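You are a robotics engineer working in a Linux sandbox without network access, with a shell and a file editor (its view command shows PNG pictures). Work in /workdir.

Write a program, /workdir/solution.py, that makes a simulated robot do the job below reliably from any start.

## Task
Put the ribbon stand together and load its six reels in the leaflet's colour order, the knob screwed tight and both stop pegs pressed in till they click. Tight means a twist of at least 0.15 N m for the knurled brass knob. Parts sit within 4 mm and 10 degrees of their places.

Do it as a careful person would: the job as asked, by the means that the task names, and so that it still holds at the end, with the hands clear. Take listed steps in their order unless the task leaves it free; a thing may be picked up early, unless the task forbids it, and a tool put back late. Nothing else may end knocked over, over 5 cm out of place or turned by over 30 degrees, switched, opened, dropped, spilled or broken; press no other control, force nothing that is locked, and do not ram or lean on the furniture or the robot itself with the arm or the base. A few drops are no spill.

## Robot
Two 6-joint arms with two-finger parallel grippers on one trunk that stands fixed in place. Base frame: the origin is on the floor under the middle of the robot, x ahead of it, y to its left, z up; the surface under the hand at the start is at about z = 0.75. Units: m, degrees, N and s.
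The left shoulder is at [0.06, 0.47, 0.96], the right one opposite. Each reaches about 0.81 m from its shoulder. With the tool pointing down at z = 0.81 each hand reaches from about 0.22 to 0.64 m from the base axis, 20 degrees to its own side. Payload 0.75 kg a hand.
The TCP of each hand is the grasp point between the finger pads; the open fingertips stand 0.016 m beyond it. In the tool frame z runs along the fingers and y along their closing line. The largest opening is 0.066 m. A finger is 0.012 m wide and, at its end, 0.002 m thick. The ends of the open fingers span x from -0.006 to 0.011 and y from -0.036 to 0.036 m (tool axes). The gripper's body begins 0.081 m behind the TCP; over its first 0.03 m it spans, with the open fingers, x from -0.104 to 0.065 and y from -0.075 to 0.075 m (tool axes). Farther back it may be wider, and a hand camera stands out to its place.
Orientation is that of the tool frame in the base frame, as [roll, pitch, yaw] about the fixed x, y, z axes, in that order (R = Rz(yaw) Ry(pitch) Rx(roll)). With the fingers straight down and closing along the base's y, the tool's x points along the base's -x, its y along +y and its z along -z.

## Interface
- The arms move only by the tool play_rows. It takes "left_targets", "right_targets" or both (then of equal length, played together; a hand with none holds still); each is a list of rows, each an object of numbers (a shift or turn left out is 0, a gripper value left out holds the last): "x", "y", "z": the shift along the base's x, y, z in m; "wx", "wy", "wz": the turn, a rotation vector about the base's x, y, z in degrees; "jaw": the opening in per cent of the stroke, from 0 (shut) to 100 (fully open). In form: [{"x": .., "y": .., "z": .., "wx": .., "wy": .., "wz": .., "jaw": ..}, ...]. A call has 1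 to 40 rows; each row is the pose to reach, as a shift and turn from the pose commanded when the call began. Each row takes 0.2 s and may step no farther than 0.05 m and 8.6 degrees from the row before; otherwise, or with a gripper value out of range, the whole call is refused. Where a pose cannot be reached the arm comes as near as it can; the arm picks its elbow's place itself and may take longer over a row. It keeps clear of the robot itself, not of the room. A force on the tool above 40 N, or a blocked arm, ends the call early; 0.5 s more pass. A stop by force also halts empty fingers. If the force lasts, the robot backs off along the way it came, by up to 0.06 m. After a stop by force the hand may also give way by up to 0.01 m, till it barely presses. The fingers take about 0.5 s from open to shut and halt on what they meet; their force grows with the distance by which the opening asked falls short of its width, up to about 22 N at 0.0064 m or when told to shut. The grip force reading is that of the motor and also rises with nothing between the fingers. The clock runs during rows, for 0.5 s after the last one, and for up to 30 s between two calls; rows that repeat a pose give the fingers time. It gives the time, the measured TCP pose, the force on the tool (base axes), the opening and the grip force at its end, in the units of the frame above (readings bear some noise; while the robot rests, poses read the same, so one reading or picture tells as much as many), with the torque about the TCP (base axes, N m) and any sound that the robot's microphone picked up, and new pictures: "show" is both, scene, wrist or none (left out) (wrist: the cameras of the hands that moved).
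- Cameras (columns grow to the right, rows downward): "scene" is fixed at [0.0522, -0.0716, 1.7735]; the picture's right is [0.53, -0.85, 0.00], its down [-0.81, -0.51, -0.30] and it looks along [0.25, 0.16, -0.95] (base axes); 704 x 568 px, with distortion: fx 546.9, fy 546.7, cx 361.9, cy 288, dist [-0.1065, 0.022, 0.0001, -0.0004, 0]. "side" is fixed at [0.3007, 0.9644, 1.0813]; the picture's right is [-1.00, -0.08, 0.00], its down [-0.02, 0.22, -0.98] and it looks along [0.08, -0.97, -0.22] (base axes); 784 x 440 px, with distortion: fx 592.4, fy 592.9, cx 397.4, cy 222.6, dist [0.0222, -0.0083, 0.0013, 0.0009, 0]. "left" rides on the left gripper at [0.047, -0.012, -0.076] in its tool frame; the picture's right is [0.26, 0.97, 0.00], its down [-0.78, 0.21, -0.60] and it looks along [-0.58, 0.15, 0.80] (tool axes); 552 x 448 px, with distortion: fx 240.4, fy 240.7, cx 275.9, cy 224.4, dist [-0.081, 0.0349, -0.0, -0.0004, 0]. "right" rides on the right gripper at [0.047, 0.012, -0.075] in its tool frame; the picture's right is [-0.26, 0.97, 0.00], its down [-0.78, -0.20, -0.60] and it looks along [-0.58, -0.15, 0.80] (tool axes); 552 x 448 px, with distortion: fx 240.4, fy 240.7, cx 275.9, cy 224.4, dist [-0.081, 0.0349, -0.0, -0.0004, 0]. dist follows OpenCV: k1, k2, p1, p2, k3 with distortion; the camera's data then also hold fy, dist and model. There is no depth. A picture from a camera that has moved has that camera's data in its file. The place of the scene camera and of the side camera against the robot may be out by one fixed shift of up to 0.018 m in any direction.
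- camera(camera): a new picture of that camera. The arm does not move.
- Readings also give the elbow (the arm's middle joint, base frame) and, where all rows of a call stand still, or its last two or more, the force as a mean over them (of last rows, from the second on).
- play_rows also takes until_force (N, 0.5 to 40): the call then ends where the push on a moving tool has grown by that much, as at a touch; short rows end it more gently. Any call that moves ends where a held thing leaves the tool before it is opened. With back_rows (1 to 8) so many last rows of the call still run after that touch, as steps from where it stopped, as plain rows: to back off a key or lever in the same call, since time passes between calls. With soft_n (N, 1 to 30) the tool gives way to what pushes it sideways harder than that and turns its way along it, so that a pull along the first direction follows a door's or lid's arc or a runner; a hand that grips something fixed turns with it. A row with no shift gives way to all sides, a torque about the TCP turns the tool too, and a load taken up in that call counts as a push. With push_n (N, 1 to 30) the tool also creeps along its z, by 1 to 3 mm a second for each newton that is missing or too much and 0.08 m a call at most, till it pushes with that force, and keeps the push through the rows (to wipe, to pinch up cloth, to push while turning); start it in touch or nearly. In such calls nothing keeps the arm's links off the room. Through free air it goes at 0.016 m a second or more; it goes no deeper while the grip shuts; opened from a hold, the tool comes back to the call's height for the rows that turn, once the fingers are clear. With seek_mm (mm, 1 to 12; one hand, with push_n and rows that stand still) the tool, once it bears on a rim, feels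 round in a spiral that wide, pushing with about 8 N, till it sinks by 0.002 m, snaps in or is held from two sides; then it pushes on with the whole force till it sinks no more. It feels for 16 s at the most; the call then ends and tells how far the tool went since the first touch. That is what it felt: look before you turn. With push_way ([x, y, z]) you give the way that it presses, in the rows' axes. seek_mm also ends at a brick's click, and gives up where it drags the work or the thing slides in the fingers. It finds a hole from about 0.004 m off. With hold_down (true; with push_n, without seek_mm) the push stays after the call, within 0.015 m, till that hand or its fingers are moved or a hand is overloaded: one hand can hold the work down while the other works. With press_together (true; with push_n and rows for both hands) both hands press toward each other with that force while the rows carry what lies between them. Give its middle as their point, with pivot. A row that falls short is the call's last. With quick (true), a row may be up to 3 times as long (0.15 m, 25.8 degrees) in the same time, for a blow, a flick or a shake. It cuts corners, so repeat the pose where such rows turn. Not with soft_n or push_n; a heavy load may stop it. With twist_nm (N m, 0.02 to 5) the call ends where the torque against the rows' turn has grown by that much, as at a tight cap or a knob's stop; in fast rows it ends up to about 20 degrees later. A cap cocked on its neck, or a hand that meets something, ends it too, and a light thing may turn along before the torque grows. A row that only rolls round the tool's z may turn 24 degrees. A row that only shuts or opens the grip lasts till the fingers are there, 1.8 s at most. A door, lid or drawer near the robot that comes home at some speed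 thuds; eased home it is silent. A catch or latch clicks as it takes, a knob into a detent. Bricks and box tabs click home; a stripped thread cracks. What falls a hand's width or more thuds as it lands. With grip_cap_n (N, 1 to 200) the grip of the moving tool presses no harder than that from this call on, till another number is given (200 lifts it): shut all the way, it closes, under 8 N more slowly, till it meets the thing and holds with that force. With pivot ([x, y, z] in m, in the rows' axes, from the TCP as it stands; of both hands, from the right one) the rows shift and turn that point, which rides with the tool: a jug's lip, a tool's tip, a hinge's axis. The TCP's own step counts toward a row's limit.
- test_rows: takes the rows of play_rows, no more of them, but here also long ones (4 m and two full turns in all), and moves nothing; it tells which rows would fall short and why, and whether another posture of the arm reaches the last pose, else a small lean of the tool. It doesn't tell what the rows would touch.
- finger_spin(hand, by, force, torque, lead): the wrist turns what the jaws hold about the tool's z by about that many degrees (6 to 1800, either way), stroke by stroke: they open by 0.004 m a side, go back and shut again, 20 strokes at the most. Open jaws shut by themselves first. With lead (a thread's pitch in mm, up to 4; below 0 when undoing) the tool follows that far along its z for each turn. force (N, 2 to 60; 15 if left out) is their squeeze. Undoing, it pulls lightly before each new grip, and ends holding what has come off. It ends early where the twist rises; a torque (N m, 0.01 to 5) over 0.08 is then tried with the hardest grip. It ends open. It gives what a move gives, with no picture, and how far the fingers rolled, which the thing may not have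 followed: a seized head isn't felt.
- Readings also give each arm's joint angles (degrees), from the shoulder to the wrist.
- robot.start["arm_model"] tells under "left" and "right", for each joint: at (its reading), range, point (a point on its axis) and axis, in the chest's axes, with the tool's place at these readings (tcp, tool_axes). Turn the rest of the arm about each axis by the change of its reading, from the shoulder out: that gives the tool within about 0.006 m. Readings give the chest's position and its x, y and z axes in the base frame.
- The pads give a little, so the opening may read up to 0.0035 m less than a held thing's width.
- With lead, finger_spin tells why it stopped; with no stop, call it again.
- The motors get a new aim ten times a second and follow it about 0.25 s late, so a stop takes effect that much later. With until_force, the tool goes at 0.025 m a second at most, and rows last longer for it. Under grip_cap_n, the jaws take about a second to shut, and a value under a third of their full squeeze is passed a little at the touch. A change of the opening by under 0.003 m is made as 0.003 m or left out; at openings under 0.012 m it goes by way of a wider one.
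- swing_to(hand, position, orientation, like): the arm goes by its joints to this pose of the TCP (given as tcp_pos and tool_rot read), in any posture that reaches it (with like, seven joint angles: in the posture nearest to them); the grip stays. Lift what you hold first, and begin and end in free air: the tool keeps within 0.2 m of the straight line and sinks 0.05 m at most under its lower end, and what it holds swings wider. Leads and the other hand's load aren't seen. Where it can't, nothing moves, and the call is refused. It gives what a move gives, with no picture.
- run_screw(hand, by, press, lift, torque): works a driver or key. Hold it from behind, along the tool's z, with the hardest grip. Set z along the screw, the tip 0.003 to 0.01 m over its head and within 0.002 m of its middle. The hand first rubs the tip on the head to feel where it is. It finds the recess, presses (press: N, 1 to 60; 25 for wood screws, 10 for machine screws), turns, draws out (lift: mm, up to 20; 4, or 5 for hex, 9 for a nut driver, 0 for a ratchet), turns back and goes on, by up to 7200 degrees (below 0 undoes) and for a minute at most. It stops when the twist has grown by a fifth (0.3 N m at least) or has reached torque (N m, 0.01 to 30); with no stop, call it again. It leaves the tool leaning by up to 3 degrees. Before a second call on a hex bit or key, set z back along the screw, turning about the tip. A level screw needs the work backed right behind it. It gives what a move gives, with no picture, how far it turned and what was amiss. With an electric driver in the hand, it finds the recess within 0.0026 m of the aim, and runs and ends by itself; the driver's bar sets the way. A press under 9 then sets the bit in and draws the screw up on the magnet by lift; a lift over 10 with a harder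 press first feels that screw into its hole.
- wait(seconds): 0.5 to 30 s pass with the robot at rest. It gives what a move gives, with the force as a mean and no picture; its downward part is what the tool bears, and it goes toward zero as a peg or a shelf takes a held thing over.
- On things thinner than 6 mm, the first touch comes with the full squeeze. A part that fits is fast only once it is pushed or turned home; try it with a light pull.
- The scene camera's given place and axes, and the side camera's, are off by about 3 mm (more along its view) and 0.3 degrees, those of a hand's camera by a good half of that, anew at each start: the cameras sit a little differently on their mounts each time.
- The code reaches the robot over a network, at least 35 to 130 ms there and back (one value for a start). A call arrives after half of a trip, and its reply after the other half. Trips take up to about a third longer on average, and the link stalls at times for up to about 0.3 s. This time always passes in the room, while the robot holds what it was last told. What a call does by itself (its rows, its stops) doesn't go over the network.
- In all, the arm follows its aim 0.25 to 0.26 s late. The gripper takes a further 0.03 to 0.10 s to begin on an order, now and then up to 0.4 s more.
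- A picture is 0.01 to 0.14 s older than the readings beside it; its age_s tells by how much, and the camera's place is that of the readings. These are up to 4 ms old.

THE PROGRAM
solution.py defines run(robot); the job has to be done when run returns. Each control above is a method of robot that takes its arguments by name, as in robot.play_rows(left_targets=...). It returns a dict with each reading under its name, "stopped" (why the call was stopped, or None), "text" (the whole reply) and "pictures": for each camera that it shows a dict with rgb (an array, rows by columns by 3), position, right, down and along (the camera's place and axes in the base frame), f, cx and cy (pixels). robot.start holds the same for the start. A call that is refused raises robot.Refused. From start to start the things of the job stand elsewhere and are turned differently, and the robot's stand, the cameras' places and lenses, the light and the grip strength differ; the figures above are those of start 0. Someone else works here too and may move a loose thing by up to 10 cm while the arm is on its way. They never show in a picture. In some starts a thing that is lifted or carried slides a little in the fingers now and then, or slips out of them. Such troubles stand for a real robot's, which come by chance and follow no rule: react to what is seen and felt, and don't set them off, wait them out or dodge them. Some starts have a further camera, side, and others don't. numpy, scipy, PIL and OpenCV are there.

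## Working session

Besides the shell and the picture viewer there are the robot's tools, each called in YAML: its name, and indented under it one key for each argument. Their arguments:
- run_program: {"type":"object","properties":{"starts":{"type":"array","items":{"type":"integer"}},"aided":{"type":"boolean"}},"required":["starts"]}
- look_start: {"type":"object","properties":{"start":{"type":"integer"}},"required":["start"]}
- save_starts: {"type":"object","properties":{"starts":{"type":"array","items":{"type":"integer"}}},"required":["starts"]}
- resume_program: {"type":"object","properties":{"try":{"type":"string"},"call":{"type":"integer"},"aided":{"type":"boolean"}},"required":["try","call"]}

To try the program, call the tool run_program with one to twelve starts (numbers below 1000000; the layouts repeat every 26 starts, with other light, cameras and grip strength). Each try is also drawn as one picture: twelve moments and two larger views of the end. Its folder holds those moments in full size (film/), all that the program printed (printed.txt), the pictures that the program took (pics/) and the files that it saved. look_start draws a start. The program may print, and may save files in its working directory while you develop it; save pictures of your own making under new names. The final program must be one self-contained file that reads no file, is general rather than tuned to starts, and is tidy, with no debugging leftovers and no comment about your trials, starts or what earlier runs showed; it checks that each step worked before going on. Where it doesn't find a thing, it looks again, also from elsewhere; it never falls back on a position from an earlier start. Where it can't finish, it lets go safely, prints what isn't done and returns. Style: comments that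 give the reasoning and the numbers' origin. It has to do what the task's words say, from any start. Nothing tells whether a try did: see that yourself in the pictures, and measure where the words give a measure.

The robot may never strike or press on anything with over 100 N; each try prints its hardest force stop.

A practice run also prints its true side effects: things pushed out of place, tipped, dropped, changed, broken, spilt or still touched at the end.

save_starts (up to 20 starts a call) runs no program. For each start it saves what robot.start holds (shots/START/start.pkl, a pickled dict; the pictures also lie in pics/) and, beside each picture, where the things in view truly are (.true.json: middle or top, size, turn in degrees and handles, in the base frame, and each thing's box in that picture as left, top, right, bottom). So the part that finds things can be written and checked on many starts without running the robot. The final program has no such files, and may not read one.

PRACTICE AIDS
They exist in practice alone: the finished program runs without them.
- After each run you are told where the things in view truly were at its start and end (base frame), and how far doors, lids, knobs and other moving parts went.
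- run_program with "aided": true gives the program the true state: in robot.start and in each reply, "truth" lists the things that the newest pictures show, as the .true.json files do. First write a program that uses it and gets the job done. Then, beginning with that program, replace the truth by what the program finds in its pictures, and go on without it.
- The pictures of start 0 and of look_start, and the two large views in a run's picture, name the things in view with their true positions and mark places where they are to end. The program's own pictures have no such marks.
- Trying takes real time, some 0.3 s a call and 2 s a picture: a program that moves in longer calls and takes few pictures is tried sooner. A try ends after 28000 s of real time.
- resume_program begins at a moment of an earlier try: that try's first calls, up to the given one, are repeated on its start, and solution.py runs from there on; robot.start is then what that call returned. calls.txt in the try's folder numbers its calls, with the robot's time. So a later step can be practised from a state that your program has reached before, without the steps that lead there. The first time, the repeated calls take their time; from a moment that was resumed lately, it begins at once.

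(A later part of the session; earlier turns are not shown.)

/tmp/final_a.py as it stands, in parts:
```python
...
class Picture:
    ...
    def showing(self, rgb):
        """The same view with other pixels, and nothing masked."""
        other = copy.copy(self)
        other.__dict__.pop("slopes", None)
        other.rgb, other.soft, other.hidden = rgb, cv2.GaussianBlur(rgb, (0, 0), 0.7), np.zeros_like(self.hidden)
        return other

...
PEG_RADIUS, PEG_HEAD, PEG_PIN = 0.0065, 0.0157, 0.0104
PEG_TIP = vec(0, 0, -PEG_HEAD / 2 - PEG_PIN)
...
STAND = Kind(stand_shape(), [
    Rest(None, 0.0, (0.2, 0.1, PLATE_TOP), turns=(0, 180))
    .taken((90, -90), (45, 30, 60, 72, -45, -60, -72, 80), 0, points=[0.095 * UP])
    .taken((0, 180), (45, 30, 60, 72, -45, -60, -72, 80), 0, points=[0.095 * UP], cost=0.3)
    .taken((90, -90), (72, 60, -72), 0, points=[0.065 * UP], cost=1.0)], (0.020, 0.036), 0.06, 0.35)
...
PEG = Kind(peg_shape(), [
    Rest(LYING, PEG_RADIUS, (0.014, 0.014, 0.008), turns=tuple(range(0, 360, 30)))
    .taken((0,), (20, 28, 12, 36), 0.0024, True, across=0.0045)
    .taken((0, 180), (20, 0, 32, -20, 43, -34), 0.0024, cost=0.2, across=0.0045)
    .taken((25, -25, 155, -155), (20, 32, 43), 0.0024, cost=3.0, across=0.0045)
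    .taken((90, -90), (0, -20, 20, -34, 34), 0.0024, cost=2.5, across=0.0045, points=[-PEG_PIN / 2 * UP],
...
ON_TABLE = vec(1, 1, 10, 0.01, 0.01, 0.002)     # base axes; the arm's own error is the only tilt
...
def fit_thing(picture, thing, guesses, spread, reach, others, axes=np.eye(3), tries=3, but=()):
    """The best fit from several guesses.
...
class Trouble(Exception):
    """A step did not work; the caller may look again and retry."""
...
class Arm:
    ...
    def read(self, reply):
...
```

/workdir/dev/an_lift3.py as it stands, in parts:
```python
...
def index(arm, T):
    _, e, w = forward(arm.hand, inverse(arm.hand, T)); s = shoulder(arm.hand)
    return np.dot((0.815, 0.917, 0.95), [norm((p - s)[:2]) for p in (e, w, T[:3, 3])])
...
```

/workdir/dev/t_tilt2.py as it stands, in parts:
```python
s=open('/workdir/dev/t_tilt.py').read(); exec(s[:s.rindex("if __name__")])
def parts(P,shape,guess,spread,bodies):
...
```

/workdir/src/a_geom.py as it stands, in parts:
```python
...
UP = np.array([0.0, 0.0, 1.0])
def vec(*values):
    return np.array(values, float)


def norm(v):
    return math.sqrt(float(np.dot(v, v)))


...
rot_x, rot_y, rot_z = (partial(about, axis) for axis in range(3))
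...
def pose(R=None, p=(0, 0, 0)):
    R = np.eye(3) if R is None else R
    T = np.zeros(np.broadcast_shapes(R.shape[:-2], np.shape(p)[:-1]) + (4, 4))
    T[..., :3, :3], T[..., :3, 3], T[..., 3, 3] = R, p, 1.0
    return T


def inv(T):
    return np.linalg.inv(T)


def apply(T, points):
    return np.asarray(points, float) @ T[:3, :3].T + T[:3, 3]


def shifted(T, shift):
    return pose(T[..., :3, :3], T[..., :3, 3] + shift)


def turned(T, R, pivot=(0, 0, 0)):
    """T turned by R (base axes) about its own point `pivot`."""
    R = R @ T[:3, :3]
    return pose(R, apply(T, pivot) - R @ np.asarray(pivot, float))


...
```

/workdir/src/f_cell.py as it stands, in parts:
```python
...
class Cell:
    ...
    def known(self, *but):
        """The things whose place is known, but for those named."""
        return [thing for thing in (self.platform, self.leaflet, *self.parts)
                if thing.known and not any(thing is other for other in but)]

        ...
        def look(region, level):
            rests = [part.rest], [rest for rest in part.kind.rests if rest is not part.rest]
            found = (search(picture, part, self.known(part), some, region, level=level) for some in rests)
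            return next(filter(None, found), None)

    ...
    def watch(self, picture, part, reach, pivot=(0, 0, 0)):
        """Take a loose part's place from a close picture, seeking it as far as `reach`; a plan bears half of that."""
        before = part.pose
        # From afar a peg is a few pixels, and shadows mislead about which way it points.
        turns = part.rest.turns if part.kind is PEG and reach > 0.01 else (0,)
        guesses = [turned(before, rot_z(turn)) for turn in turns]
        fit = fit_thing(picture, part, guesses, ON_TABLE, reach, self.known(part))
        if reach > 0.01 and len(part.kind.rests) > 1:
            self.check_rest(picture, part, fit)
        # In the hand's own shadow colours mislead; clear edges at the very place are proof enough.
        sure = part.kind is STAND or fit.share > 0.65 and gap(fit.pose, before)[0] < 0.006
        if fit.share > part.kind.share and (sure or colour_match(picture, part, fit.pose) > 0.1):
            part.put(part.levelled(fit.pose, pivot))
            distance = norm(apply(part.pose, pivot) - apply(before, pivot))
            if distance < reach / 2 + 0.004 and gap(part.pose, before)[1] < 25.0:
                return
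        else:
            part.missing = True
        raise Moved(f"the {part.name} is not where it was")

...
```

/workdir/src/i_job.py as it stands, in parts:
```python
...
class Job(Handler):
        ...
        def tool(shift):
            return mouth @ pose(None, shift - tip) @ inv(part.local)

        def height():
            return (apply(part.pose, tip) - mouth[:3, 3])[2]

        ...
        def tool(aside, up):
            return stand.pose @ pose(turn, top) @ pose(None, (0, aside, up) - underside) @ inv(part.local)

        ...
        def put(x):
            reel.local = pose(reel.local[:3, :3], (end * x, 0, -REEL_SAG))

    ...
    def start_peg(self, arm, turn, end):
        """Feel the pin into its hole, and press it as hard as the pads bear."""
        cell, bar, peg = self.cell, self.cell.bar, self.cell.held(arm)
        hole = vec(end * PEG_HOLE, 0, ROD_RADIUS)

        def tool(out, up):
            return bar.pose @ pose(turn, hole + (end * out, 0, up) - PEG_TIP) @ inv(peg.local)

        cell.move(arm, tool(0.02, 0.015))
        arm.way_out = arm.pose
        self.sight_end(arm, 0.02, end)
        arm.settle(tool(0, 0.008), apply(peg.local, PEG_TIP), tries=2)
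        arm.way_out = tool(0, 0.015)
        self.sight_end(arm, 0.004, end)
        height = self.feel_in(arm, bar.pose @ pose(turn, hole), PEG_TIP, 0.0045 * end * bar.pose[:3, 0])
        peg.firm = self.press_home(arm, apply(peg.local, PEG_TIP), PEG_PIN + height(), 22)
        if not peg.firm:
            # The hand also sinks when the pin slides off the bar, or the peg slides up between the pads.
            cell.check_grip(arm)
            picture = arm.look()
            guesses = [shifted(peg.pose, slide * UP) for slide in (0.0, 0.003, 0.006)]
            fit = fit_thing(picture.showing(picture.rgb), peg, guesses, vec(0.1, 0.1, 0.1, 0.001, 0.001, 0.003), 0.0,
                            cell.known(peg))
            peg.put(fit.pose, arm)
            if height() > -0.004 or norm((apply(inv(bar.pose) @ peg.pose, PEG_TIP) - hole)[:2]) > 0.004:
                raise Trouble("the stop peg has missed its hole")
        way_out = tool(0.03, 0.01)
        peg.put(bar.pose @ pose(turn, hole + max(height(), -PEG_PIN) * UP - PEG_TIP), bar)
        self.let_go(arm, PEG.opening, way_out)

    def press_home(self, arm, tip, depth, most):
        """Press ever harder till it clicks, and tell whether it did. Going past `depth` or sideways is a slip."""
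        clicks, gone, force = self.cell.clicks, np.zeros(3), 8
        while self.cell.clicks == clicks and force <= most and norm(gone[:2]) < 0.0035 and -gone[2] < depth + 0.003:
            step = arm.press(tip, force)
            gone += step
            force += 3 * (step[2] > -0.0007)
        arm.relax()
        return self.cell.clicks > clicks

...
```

```bash
cd /workdir; python3 - <<'EOF'
import sys; sys.path.insert(0,'/workdir/dev'); from sub import sub
sub('src/f_cell.py','''        guesses = [turned(before, rot_z(turn)) for turn in turns]
        fit = fit_thing(picture, part, guesses, ON_TABLE, reach, self.known(part))
''','''        guesses, others = [turned(before, rot_z(turn)) for turn in turns], self.known(part)
        if part.kind is STAND:
            # Free to tilt from the start, the tall stand could settle with its top one edge aside.
            level = fit_thing(picture, part, guesses, ON_TABLE * (0.1, 0.1, 1, 1, 1, 1), reach, others)
            fit = fit_thing(picture, part, [level.pose], ON_TABLE, 0.0, others)
        else:
            fit = fit_thing(picture, part, guesses, ON_TABLE, reach, others)
''')
a=open('src/i_job.py').read(); i=a.index("        peg.firm = self.press_home(arm, apply(peg.local, PEG_TIP)"); j=a.index("        way_out = tool(0.03, 0.01)")
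sub('src/i_job.py',a[i:j],'''        # Most pegs click at 11 to 14 N; from about 17 N on the pads slide down the head.
        with suppress(Trouble):
            peg.firm = self.press_home(arm, apply(peg.local, PEG_TIP), PEG_PIN + height(), 14)
        # The hand also sinks when the pin slides off the bar. But pads that have left the head must open
        # wherever the pin is, since they may be on the bar's end, which is as thick.
        if not peg.firm and self.pads_on_head(arm, peg):
            if height() > -0.002 or norm((apply(inv(bar.pose) @ peg.pose, PEG_TIP) - hole)[:2]) > 0.004:
                raise Trouble("the stop peg has missed its hole")
''')
sub('src/i_job.py','''    def press_home(self, arm, tip, depth, most):''','''    def pads_on_head(self, arm, peg):
        """Measure how far the held peg has slid up between the pads; tells whether they still have its head."""
        picture, before = arm.look(), peg.pose
        guesses = [shifted(before, slide * UP) for slide in np.arange(0.0, 0.022, 0.003)]
        peg.put(fit_thing(picture.showing(picture.rgb), peg, guesses, vec(0.1, 0.1, 0.1, 0.001, 0.001, 0.003), 0.0,
                          self.cell.known(peg)).pose, arm)
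        return peg.pose[2, 3] - before[2, 3] < PEG_HEAD / 2 and arm.width > PEG.widths[0]

    def press_home(self, arm, tip, depth, most):''')
EOF
sed -n '/def start_peg/,/def press_peg/p' src/i_job.py; awk '$2>330 && $2<800' runs/056_start309/calls.txt | awk '{printf "%s:%d:%s ",$1,$2,substr($4,1,1)}' | cut -c1-3000
```

```text
    def start_peg(self, arm, turn, end):
        """Feel the pin into its hole, and press it as hard as the pads bear."""
        cell, bar, peg = self.cell, self.cell.bar, self.cell.held(arm)
        hole = vec(end * PEG_HOLE, 0, ROD_RADIUS)

        def tool(out, up):
            return bar.pose @ pose(turn, hole + (end * out, 0, up) - PEG_TIP) @ inv(peg.local)

        cell.move(arm, tool(0.02, 0.015))
        arm.way_out = arm.pose
        self.sight_end(arm, 0.02, end)
        arm.settle(tool(0, 0.008), apply(peg.local, PEG_TIP), tries=2)
        arm.way_out = tool(0, 0.015)
        self.sight_end(arm, 0.004, end)
        height = self.feel_in(arm, bar.pose @ pose(turn, hole), PEG_TIP, 0.0045 * end * bar.pose[:3, 0])
        # Most pegs click at 11 to 14 N; from about 17 N on the pads slide down the head.
        with suppress(Trouble):
            peg.firm = self.press_home(arm, apply(peg.local, PEG_TIP), PEG_PIN + height(), 14)
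        # The hand also sinks when the pin slides off the bar. But pads that have left the head must open
        # wherever the pin is, since they may be on the bar's end, which is as thick.
        if not peg.firm and self.pads_on_head(arm, peg):
            if height() > -0.002 or norm((apply(inv(bar.pose) @ peg.pose, PEG_TIP) - hole)[:2]) > 0.004:
                raise Trouble("the stop peg has missed its hole")
        way_out = tool(0.03, 0.01)
        peg.put(bar.pose @ pose(turn, hole + max(height(), -PEG_PIN) * UP - PEG_TIP), bar)
        self.let_go(arm, PEG.opening, way_out)

    def pads_on_head(self, arm, peg):
        """Measure how far the held peg has slid up between the pads; tells whether they still have its head."""
        picture, before = arm.look(), peg.pose
        guesses = [shifted(before, slide * UP) for slide in np.arange(0.0, 0.022, 0.003)]
        peg.put(fit_thing(picture.showing(picture.rgb), peg, guesses, vec(0.1, 0.1, 0.1, 0.001, 0.001, 0.003), 0.0,
                          self.cell.known(peg)).pose, arm)
        return peg.pose[2, 3] - before[2, 3] < PEG_HEAD / 2 and arm.width > PEG.widths[0]

    def press_home(self, arm, tip, depth, most):
        """Press ever harder till it clicks, and tell whether it did. Going past `depth` or sideways is a slip."""
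        clicks, gone, force = self.cell.clicks, np.zeros(3), 8
        while self.cell.clicks == clicks and force <= most and norm(gone[:2]) < 0.0035 and -gone[2] < depth + 0.003:
            step = arm.press(tip, force)
            gone += step
            force += 3 * (step[2] > -0.0007)
        arm.relax()
        return self.cell.clicks > clicks

    def press_peg(self, peg, end):
179:331:p 180:333:p 181:333:c 182:339:p 183:340:p 184:340:c 185:342:p 186:343:s 187:344:s 188:345:s 189:346:s 190:346:c 191:347:p 192:348:s 193:349:s 194:351:p 195:353:p 196:353:c 197:358:p 198:363:p 199:363:c 200:365:p 201:367:p 202:368:s 203:369:p 204:372:p 205:376:p 206:381:p 207:384:p 208:384:c 209:390:p 210:393:p 211:393:c 212:394:p 213:395:s 214:396:s 215:397:s 216:398:s 217:398:c 218:399:p 219:400:s 220:401:s 221:403:p 222:405:p 223:405:c 224:410:p 225:414:p 226:414:c 227:416:p 228:416:c 229:418:p 230:419:c 231:420:p 232:421:s 233:422:s 234:423:s 235:424:s 236:425:s 237:425:s 238:426:s 239:427:s 240:428:s 241:429:p 242:430:s 243:431:s 244:432:s 245:433:s 246:434:s 247:435:s 248:436:s 249:444:p 250:445:s 251:446:p 252:448:p 253:451:p 254:451:p 255:452:c 256:453:p 257:454:s 258:455:s 259:456:p 260:461:p 261:468:p 262:469:p 263:470:s 264:472:p 265:474:p 266:476:p 267:477:p 268:477:c 269:478:s 270:479:s 271:480:p 272:486:p 273:491:p 274:492:s 275:493:p 276:496:p 277:498:p 278:499:p 279:499:c 280:500:s 281:501:s 282:503:p 283:508:p 284:515:p 285:516:s 286:518:p 287:520:p 288:522:p 289:523:p 290:523:c 291:524:s 292:525:s 293:527:p 294:532:p 295:537:p 296:538:s 297:540:p 298:542:p 299:544:p 300:545:p 301:545:c 302:546:s 303:547:s 304:549:p 305:554:p 306:559:p 307:560:s 308:562:p 309:564:p 310:566:p 311:567:p 312:567:c 313:568:s 314:569:s 315:571:p 316:576:p 317:582:p 318:582:s 319:584:p 320:586:p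 321:589:p 322:589:p 323:590:c 324:591:s 325:591:s 326:593:p 327:596:p 328:597:s 329:598:s 330:599:p 331:601:p 332:601:c 333:602:s 334:603:s 335:605:p 336:605:s 337:606:s 338:607:s 339:608:s 340:609:s 341:610:s 342:611:s 343:612:s 344:613:s 345:614:s 346:615:s 347:616:p 348:617:p 349:617:c 350:618:p 351:619:s 352:620:s 353:620:c 354:621:s 355:622:s 356:624:p 357:626:p 358:627:s 359:628:s 360:629:p 361:630:p 362:630:c 363:631:s 364:633:p 365:635:p 366:639:p 367:640:c 368:644:p 369:644:c 370:646:p 371:648:p 372:649:p 373:649:c 374:651:p 375:652:s 376:653:s 377:653:c 378:654:s 379:655:s 380:656:p 381:658:p 382:658:s 383:659:s 384:661:p 385:662:p 386:662:c 387:663:s 388:664:s 389:665:p 390:666:s 391:667:s 392:668:s 393:669:s 394:670:s 395:670:s 396:671:s 397:672:s 398:673:s 399:674:s 400:675:s 401:676:p 402:677:p 403:678:c 404:679:s 405:679:s 406:681:p 407:683:p 408:683:s 409:684:s 410:686:p 411:687:p 412:687:c 413:688:s 414:689:s 415:690:p 416:691:s 417:692:s 418:693:s 419:694:s 420:695:s 421:696:s 422:696:s 423:697:s 424:698:s 425:699:s 426:700:s 427:701:p 428:703:p 429:703:c 430:704:s 431:705:s 432:706:p 433:707:s 434:708:s 435:709:s 436:710:s 437:711:s 438:712:s 439:713:s 440:713:s 441:714:s 442:715:s 443:716:s 444:717:p 445:719:p 446:719:c 447:720:s 448:721:s 449:722:p 450:723:p 451:724:s 452:725:s 453:726:p 454:727:p 455:727:c 456:728:s 457:729:s 458:731:p 459:732:s 460:733:s 461:734:s 462:735:s 463:736:s 464:737:s 465:738:s 466:739:s 467:739:s 468:740:s 469:741:s 470:743:p 471:744:p 472:744:c 473:745:s 474:746:s 475:747:p 476:748:s 477:749:s 478:750:s 
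```

View /workdir/runs/056_start309/film.png

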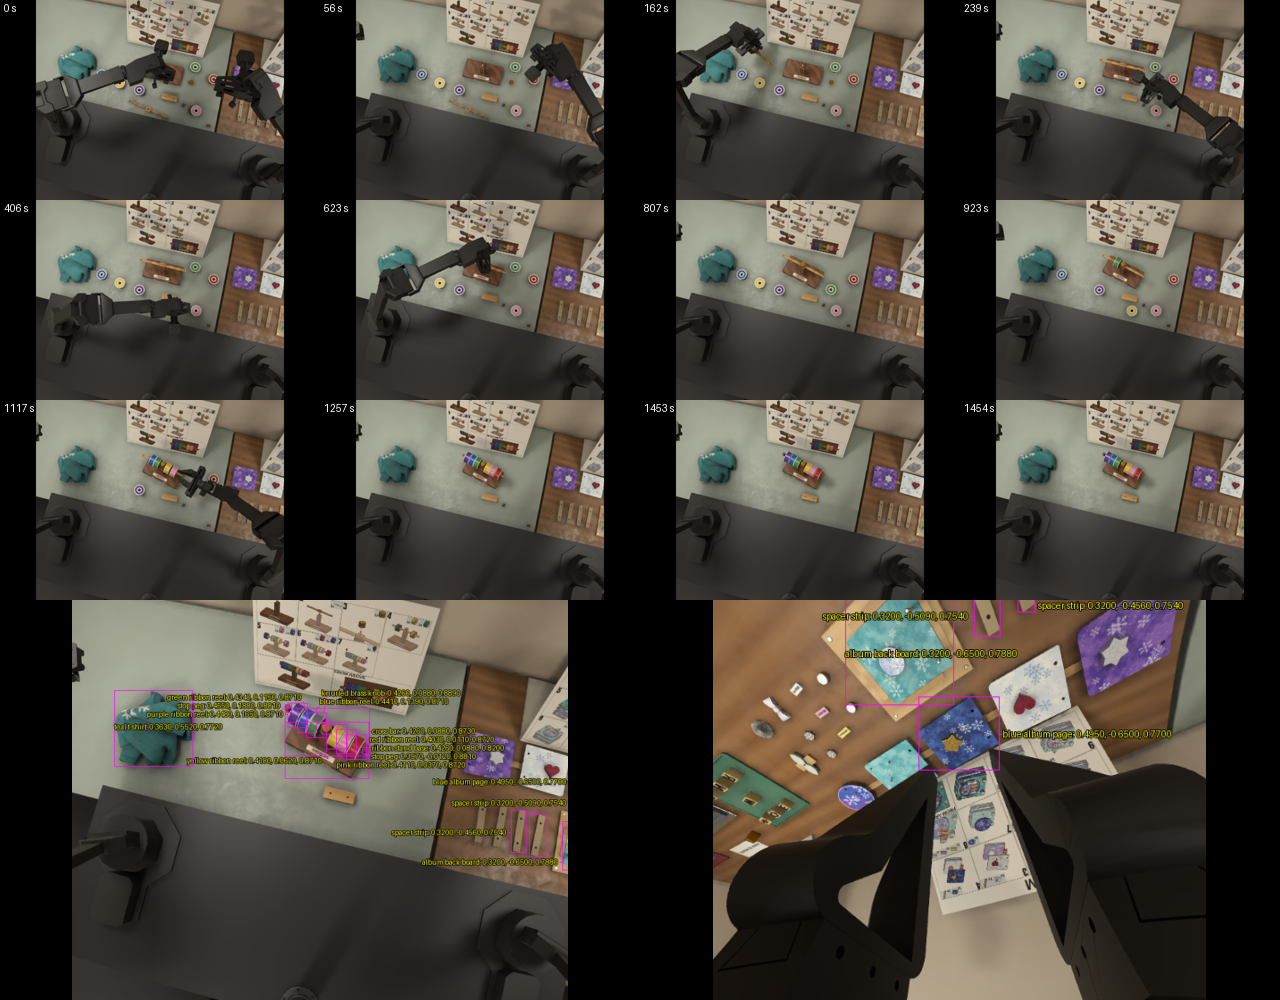

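```bash
cd /workdir; ls src; wc -l src/*; dev/build.sh exp/debug.py; python3 -c "import ast;ast.parse(open('solution.py').read())"; cat dev/build.sh; cat exp/debug.py
```

```text
a_geom.py
b_fit.py
c_parts.py
d_find.py
e_arm.py
f_cell.py
g_plan.py
h_hand.py
i_job.py
z_main.py
   172 src/a_geom.py
   373 src/b_fit.py
   274 src/c_parts.py
   235 src/d_find.py
   415 src/e_arm.py
   336 src/f_cell.py
   225 src/g_plan.py
   202 src/h_hand.py
   481 src/i_job.py
    17 src/z_main.py
  2730 total
2878 solution.py
#!/bin/bash
cd /workdir
cat src/[a-z]_*.py "$@" > solution.py
python3 -m py_compile solution.py && wc -l solution.py


# ======================= development only: logging, overlays, resume =======================
import pickle, os, sys, time, traceback
np.set_printoptions(precision=1, suppress=True, linewidth=200)
class D:
    n = 0; t = 0.0; k = 0; truth = []; job = None; pics = {}; log = None; last = None
def log(*a):
    D.log.write(f"{D.n:4d} {D.t:6.1f} " + " ".join(str(x) for x in a) + "\n"); D.log.flush()
_print = print
def print(*a):
    _print(f"[{D.n}]", *a); log("!!!", *a)
def true_of(name):
    key = {"stand": "stand base", "knob": "knurled", "spare block": "peg block"}.get(name, name.replace(" reel", " ribbon reel"))
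    return [t for t in D.truth if key in t["name"] and "yaw" in t]
def true_rel(name):
    s = true_of("stand"); out = []
    for t in true_of(name):
        if name == "stand" or not s: out.append(f"{t['centre']} y{t['yaw']:.0f} t{t['tilt']}")
        else:
            S = pose(rot_z(s[0]["yaw"]), (*s[0]["centre"][:2], TABLE)); out.append(f"{apply(inv(S), t['centre'])*1000} y{wrap(t['yaw']-s[0]['yaw']):.0f} t{t['tilt']}")
    return " ".join(out)
_call = Cell.call
def call(self, control, **kw):
    try: r = _call(self, control, **kw)
    except Refusal as e:
        log("REFUSED", str(e)[:200]); raise
    D.n += 1; D.t = r.get("t", D.t); D.last = r if "left_ft_force" in r else D.last
    if r.get("pictures") and r.get("truth"): D.truth = r["truth"]
    extra = [l[:160] for l in r["text"].split("\n") if not l.startswith(("t:", "left_", "right_", "chest", "stops so far", "left joints", "right joints", "taken", "truth"))]
    if extra and control != "camera": log("  >>", control, extra)
    return r
Cell.call = call
_pic_init = Picture.__init__
def pic_init(self, data):
    _pic_init(self, data); self.no = D.n; self.raw = {k: v for k, v in data.items() if k != "rgb"}
Picture.__init__ = pic_init
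_fit_thing = fit_thing
def fit_thing(picture, thing, guesses, spread, reach, others, axes=np.eye(3), tries=3, but=()):
    fit = _fit_thing(picture, thing, guesses, spread, reach, others, axes, tries, but)
    who = sys._getframe(1).f_code.co_name
    if who not in ("search", "landmarks", "survey") or (who == "survey" and fit.share < 0.6):
        G = guesses[0]
        log(f"    fit {who} {thing.name} pic {picture.no} share {fit.share:.2f} n {fit.amount:.0f} off", (fit.pose - G)[:3, 3] * 1000, rotvec(fit.pose[:3, :3] @ G[:3, :3].T))
        pickle.dump((picture.no, who, thing.name, D.job.cell.parts.index(thing), picture.raw, picture.place, np.packbits(picture.hidden), list(guesses), spread, reach, axes, fit.pose,
                     [(D.job.cell.parts.index(o) if o in D.job.cell.parts else -1, o.pose, o.rides(thing) * (1 + o.firm)) for o in others], thing.pose), D.fits)
        D.fits.flush()
        if picture.no not in D.pics:
            D.pics[picture.no] = 1; cv2.imwrite(f"ov/{picture.no:04d}.png", picture.rgb.astype(np.uint8)[:, :, ::-1])
    return fit
def wrap_method(cls, name, before=None, after=None):
    old = getattr(cls, name)
    def new(self, *a, **k):
        if before: before(self, *a, **k)
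        n = D.n; r = old(self, *a, **k)
        if after: after(self, r, D.n - n, *a, **k)
        return r
    setattr(cls, name, new)
def desc(g):
    T = g.site @ inv(g.hold.part); return f"{g.arm.hand} tilt {angle_between(T[:3,2],-UP):.0f} cost {g.cost:.1f} at {g.site[:3,3]*1000} final {g.hold.final}"
def rel(cell, part): 
    r = inv(cell.stand.pose) @ part.pose; return f"{r[:3,3]*1000} z{r[:3,2]*57.3} x{r[:3,0]*57.3}"
def force(a): return np.array(D.last.get(a.hand + "_ft_force", [0, 0, 0]))
wrap_method(Arm, "settle", after=lambda s, r, n, T, tip=GRIP, *a, **k: log("  settle", r, n, (apply(s.pose, tip) - apply(T, tip)) * 1000, f"{gap(s.pose,T)[1]:.1f}", "q", s.q))
wrap_method(Arm, "roll", after=lambda s, r, n, *a, **k: log("  roll", f"q6 {s.q[5]:.0f} lag {s.aim[5]-s.q[5]:.1f} tq", s.torque[2], "F", force(s), "w", s.width, s.pose[:3, 3] * 1000))
wrap_method(Arm, "travel", after=lambda s, r, n, goal, *a, **k: log("  travel", s.hand, n, "miss", (s.pose - s.tool(goal))[:3, 3] * 1000, "q", s.q))
wrap_method(Arm, "set_jaw", after=lambda s, r, n, *a, **k: log("  jaw", a, s.width))
def played(s, r, n, *a, **k):
    if k.get("push_way"):
        p = D.job.cell.held(s); log("  push", k["push_n"], s.pose[:3, 3] * 1000, "F", force(s), "tip", apply(inv(D.job.cell.bar.pose) @ p.pose, PEG_TIP) * 1000 - (0, 0, 6) if p else "")
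    if k.get("twist_nm"): log("  wind", k.get("push_n"), f"q6 {s.q[5]:.0f} tq", s.torque[2], "F", force(s), "w", s.width, apply(s.pose, KNOB_HOLD[:3, 3]) * 1000, f"h {D.job.cell.knob.local[2,3]*1000:.1f}")
wrap_method(Arm, "play", after=played)
def regripped(s, r, n, a):
    t = true_of("stand"); log("  regrip", f"stand {s.cell.stand.pose[:3,3]*1000} {s.cell.stand.yaw():.1f}", "knob in tool", (inv(a.pose) @ s.cell.knob.pose)[:3, 3] * 1000, "TRUE", true_rel("knob"), true_rel("stand"))
wrap_method(Job, "regrip", after=regripped)
wrap_method(Handler, "pick", before=lambda s, p, g: log("PICK", p.name, desc(g)),
            after=lambda s, r, n, p, g: log("  held", p.name, g.arm.width, (p.local - g.hold.part)[:3, 3] * 1000, rotvec(p.local[:3, :3] @ g.hold.part[:3, :3].T)))
wrap_method(Handler, "roll_over", before=lambda s, p, g: log("ROLL", p.name, p.kind.rests.index(p.rest), desc(g)))
wrap_method(Cell, "check_rest", before=lambda c, pic, p, fit: log("    rest", p.kind.rests.index(p.rest), "TRUE", true_rel(p.name)))
wrap_method(Handler, "slide_stand", before=lambda s, g, site: log("SLIDE", desc(g), "steps", len(site), "to", site[-1, :3, 3] * 1000, f"{bearing(site[-1,:3,0]):.0f} from {s.cell.stand.yaw():.0f}"),
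            after=lambda s, r, n, g, site: log("  slid", s.cell.stand.pose[:3, 3] * 1000, f"{s.cell.stand.yaw():.0f}"))
wrap_method(Handler, "put_down", before=lambda s, a, site: log("PUT", s.cell.held(a).name, site[:3, 3] * 1000, f"{bearing(site[:3,0]):.0f}"))
def sighted(s, r, n, a, *x):
    p = s.cell.held(a)
    if p: log("  sight", p.name, rel(s.cell, p), "TRUE", true_rel(p.name))
wrap_method(Job, "sight", after=lambda s, r, n, a, *x: sys._getframe(2).f_code.co_name != "sight_end" and sighted(s, r, n, a))
wrap_method(Job, "sight_end", after=sighted)
wrap_method(Job, "seen_on_stand", after=lambda s, r, n, pic, p, *a: log("  on stand", p.name, r[:3, 3] * 1000, f"yaw {bearing(r[:3,0]):.1f}", "TRUE", true_rel(p.name)))
def tip_at(s, tip):
    if s.cell.knob.firm: return (apply(inv(s.cell.bar.pose) @ s.pose, tip) * 1000 - (0, 0, 6))
    return apply(inv(s.cell.stand.pose) @ s.pose, tip) * 1000 - (0, 0, 141)
def true_peg(s):
    if not (D.truth and D.peg_truth): return ""
    D.truth = s.cell.robot.camera(camera=s.hand)["truth"]; D.n += 1
    return "TRUE " + true_rel("stop peg") + " bar " + true_rel("cross bar")
D.peg_truth = False
wrap_method(Arm, "feel", after=lambda s, r, n, T, tip, d, *w: log("  felt", r, tip_at(s, tip), "F", force(s), true_peg(s)))
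wrap_method(Arm, "press", after=lambda s, r, n, tip, f, q=None: log("  pressed", f, tip_at(s, tip), "F", force(s), "tq", s.torque[2], f"w {s.width*1000:.1f}", s.cell.clicks))
wrap_method(Job, "press_home", after=lambda s, r, n, a, *x: log("  home", r, true_peg(a)))
def surveyed(c, r, n, *a):
    bad = []
    for p in c.parts:
        ts = true_of(p.name)
        if p.carrier is None and not p.known: bad.append(p.name + " unknown")
        elif p.carrier is None and ts:
            d = min(norm((p.pose[:3, 3] - t["centre"])[:2]) for t in ts)
            if d > 0.012: bad.append(f"{p.name} off {d*1000:.0f}")
    log("survey", bad)
wrap_method(Cell, "survey", after=surveyed)
wrap_method(Cell, "find", after=lambda c, r, n, pic, p: log("    find", p.name, r, p.pose[:3, 3] * 1000 if r else "", p.kind.rests.index(p.rest), "pic", pic.no))
wrap_method(Cell, "calibrate", after=lambda c, r, n: log("calibrated", [a.offset for a in c.arms], [(a.mount - a.given_mount)[:3, 3] * 1000 for a in c.arms], c.order))
def dump(job, steps):
    c = job.cell; who = lambda t: None if t.carrier is None else t.carrier.hand if isinstance(t.carrier, Arm) else c.parts.index(t.carrier)
    pickle.dump(dict(arms=[{k: getattr(a, k) for k in ("offset", "table", "bias", "aim", "given_mount", "mount", "way_out", "q", "width")} for a in c.arms],
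                     parts=[(t.local, who(t), t.kind.rests.index(t.rest), t.missing, t.firm) for t in c.parts], leaflet=c.leaflet.local,
                     cell={k: getattr(c, k) for k in ("order", "scene_error")}, maps=(c.bare.astype(np.float16), c.clutter.astype(np.float16)), left=len(steps)), open(f"ov/state_{D.n:04d}.pkl", "wb"))
def restore(job, st):
    c = job.cell
    for a, d in zip(c.arms, st["arms"]): a.__dict__.update(d)
    for t, (local, who, rest, missing, *firm) in zip(c.parts, st["parts"]):
        t.local, t.rest, t.missing, t.firm = local, t.kind.rests[rest], missing, any(firm)
        t.carrier = None if who is None else c.arms[list(SIDE).index(who)] if isinstance(who, str) else c.parts[who]
    c.leaflet.local = st["leaflet"]; c.__dict__.update(st["cell"]); c.bare, c.clutter = (m.astype(float) for m in st["maps"])
wrap_method(Job, "do", before=lambda s, steps: (log("=== STEP", steps[0].name, f"cpu {time.process_time():.0f}"), dump(s, steps)))
_job_init = Job.__init__
def job_init(self, cell):
    _job_init(self, cell); D.job = self
Job.__init__ = job_init
_run = run
def run(robot):
    os.makedirs("ov", exist_ok=True); D.log = open("log.txt", "w"); D.fits = open("ov/fits.pkl", "wb"); D.truth = robot.start.get("truth", [])
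    try:
        if robot.start.get("t", 1) == 0: return _run(robot)
        st = pickle.load(open("/workdir/v/state.pkl", "rb")); D.n = st["call"] + 3
        robot.start = robot.wait(seconds=0.5); robot.start["pictures"] = {h: robot.camera(camera=h)["pictures"][h] for h in SIDE}
        job = Job(Cell(robot)); restore(job, st); steps = job.steps()[-st["left"]:]
        for _ in range(st.get("count", 99)):
            if steps: job.attempt(steps[0].name, partial(job.do, steps), st.get("tries", 7)); steps.pop(0)
    except Exception:
        log(traceback.format_exc()); _print(traceback.format_exc()[-600:])
    finally:
        if robot.start.get("truth"):
            D.truth = robot.camera(camera="scene")["truth"]
            with suppress(Exception):
                b = true_of("cross bar")[0]; B = pose(rot_z(true_of("stand")[0]["yaw"]), b["centre"]); B = pose(rot_z(b["yaw"] + 180 * (abs(wrap(b["yaw"] - bearing(B[:3, 0]))) > 90)), b["centre"])
                log("END", [round(apply(inv(B), true_of(c + " reel")[0]["centre"])[0] * 1000, 1) for c in D.job.cell.order], [apply(inv(B), p["centre"]) * 1000 for p in true_of("stop peg")], true_rel("knob"), true_rel("cross bar"))
        _print(f"calls {D.n} t {D.t:.0f} cpu {time.process_time():.0f}")
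wrap_method(Job, "slide_reel", before=lambda s, r, x: print("slide", r.name, f"{x*1000:.1f}", vec(*[s.cell.reels[c].local[0, 3] * 1000 for c in s.cell.order])))
```

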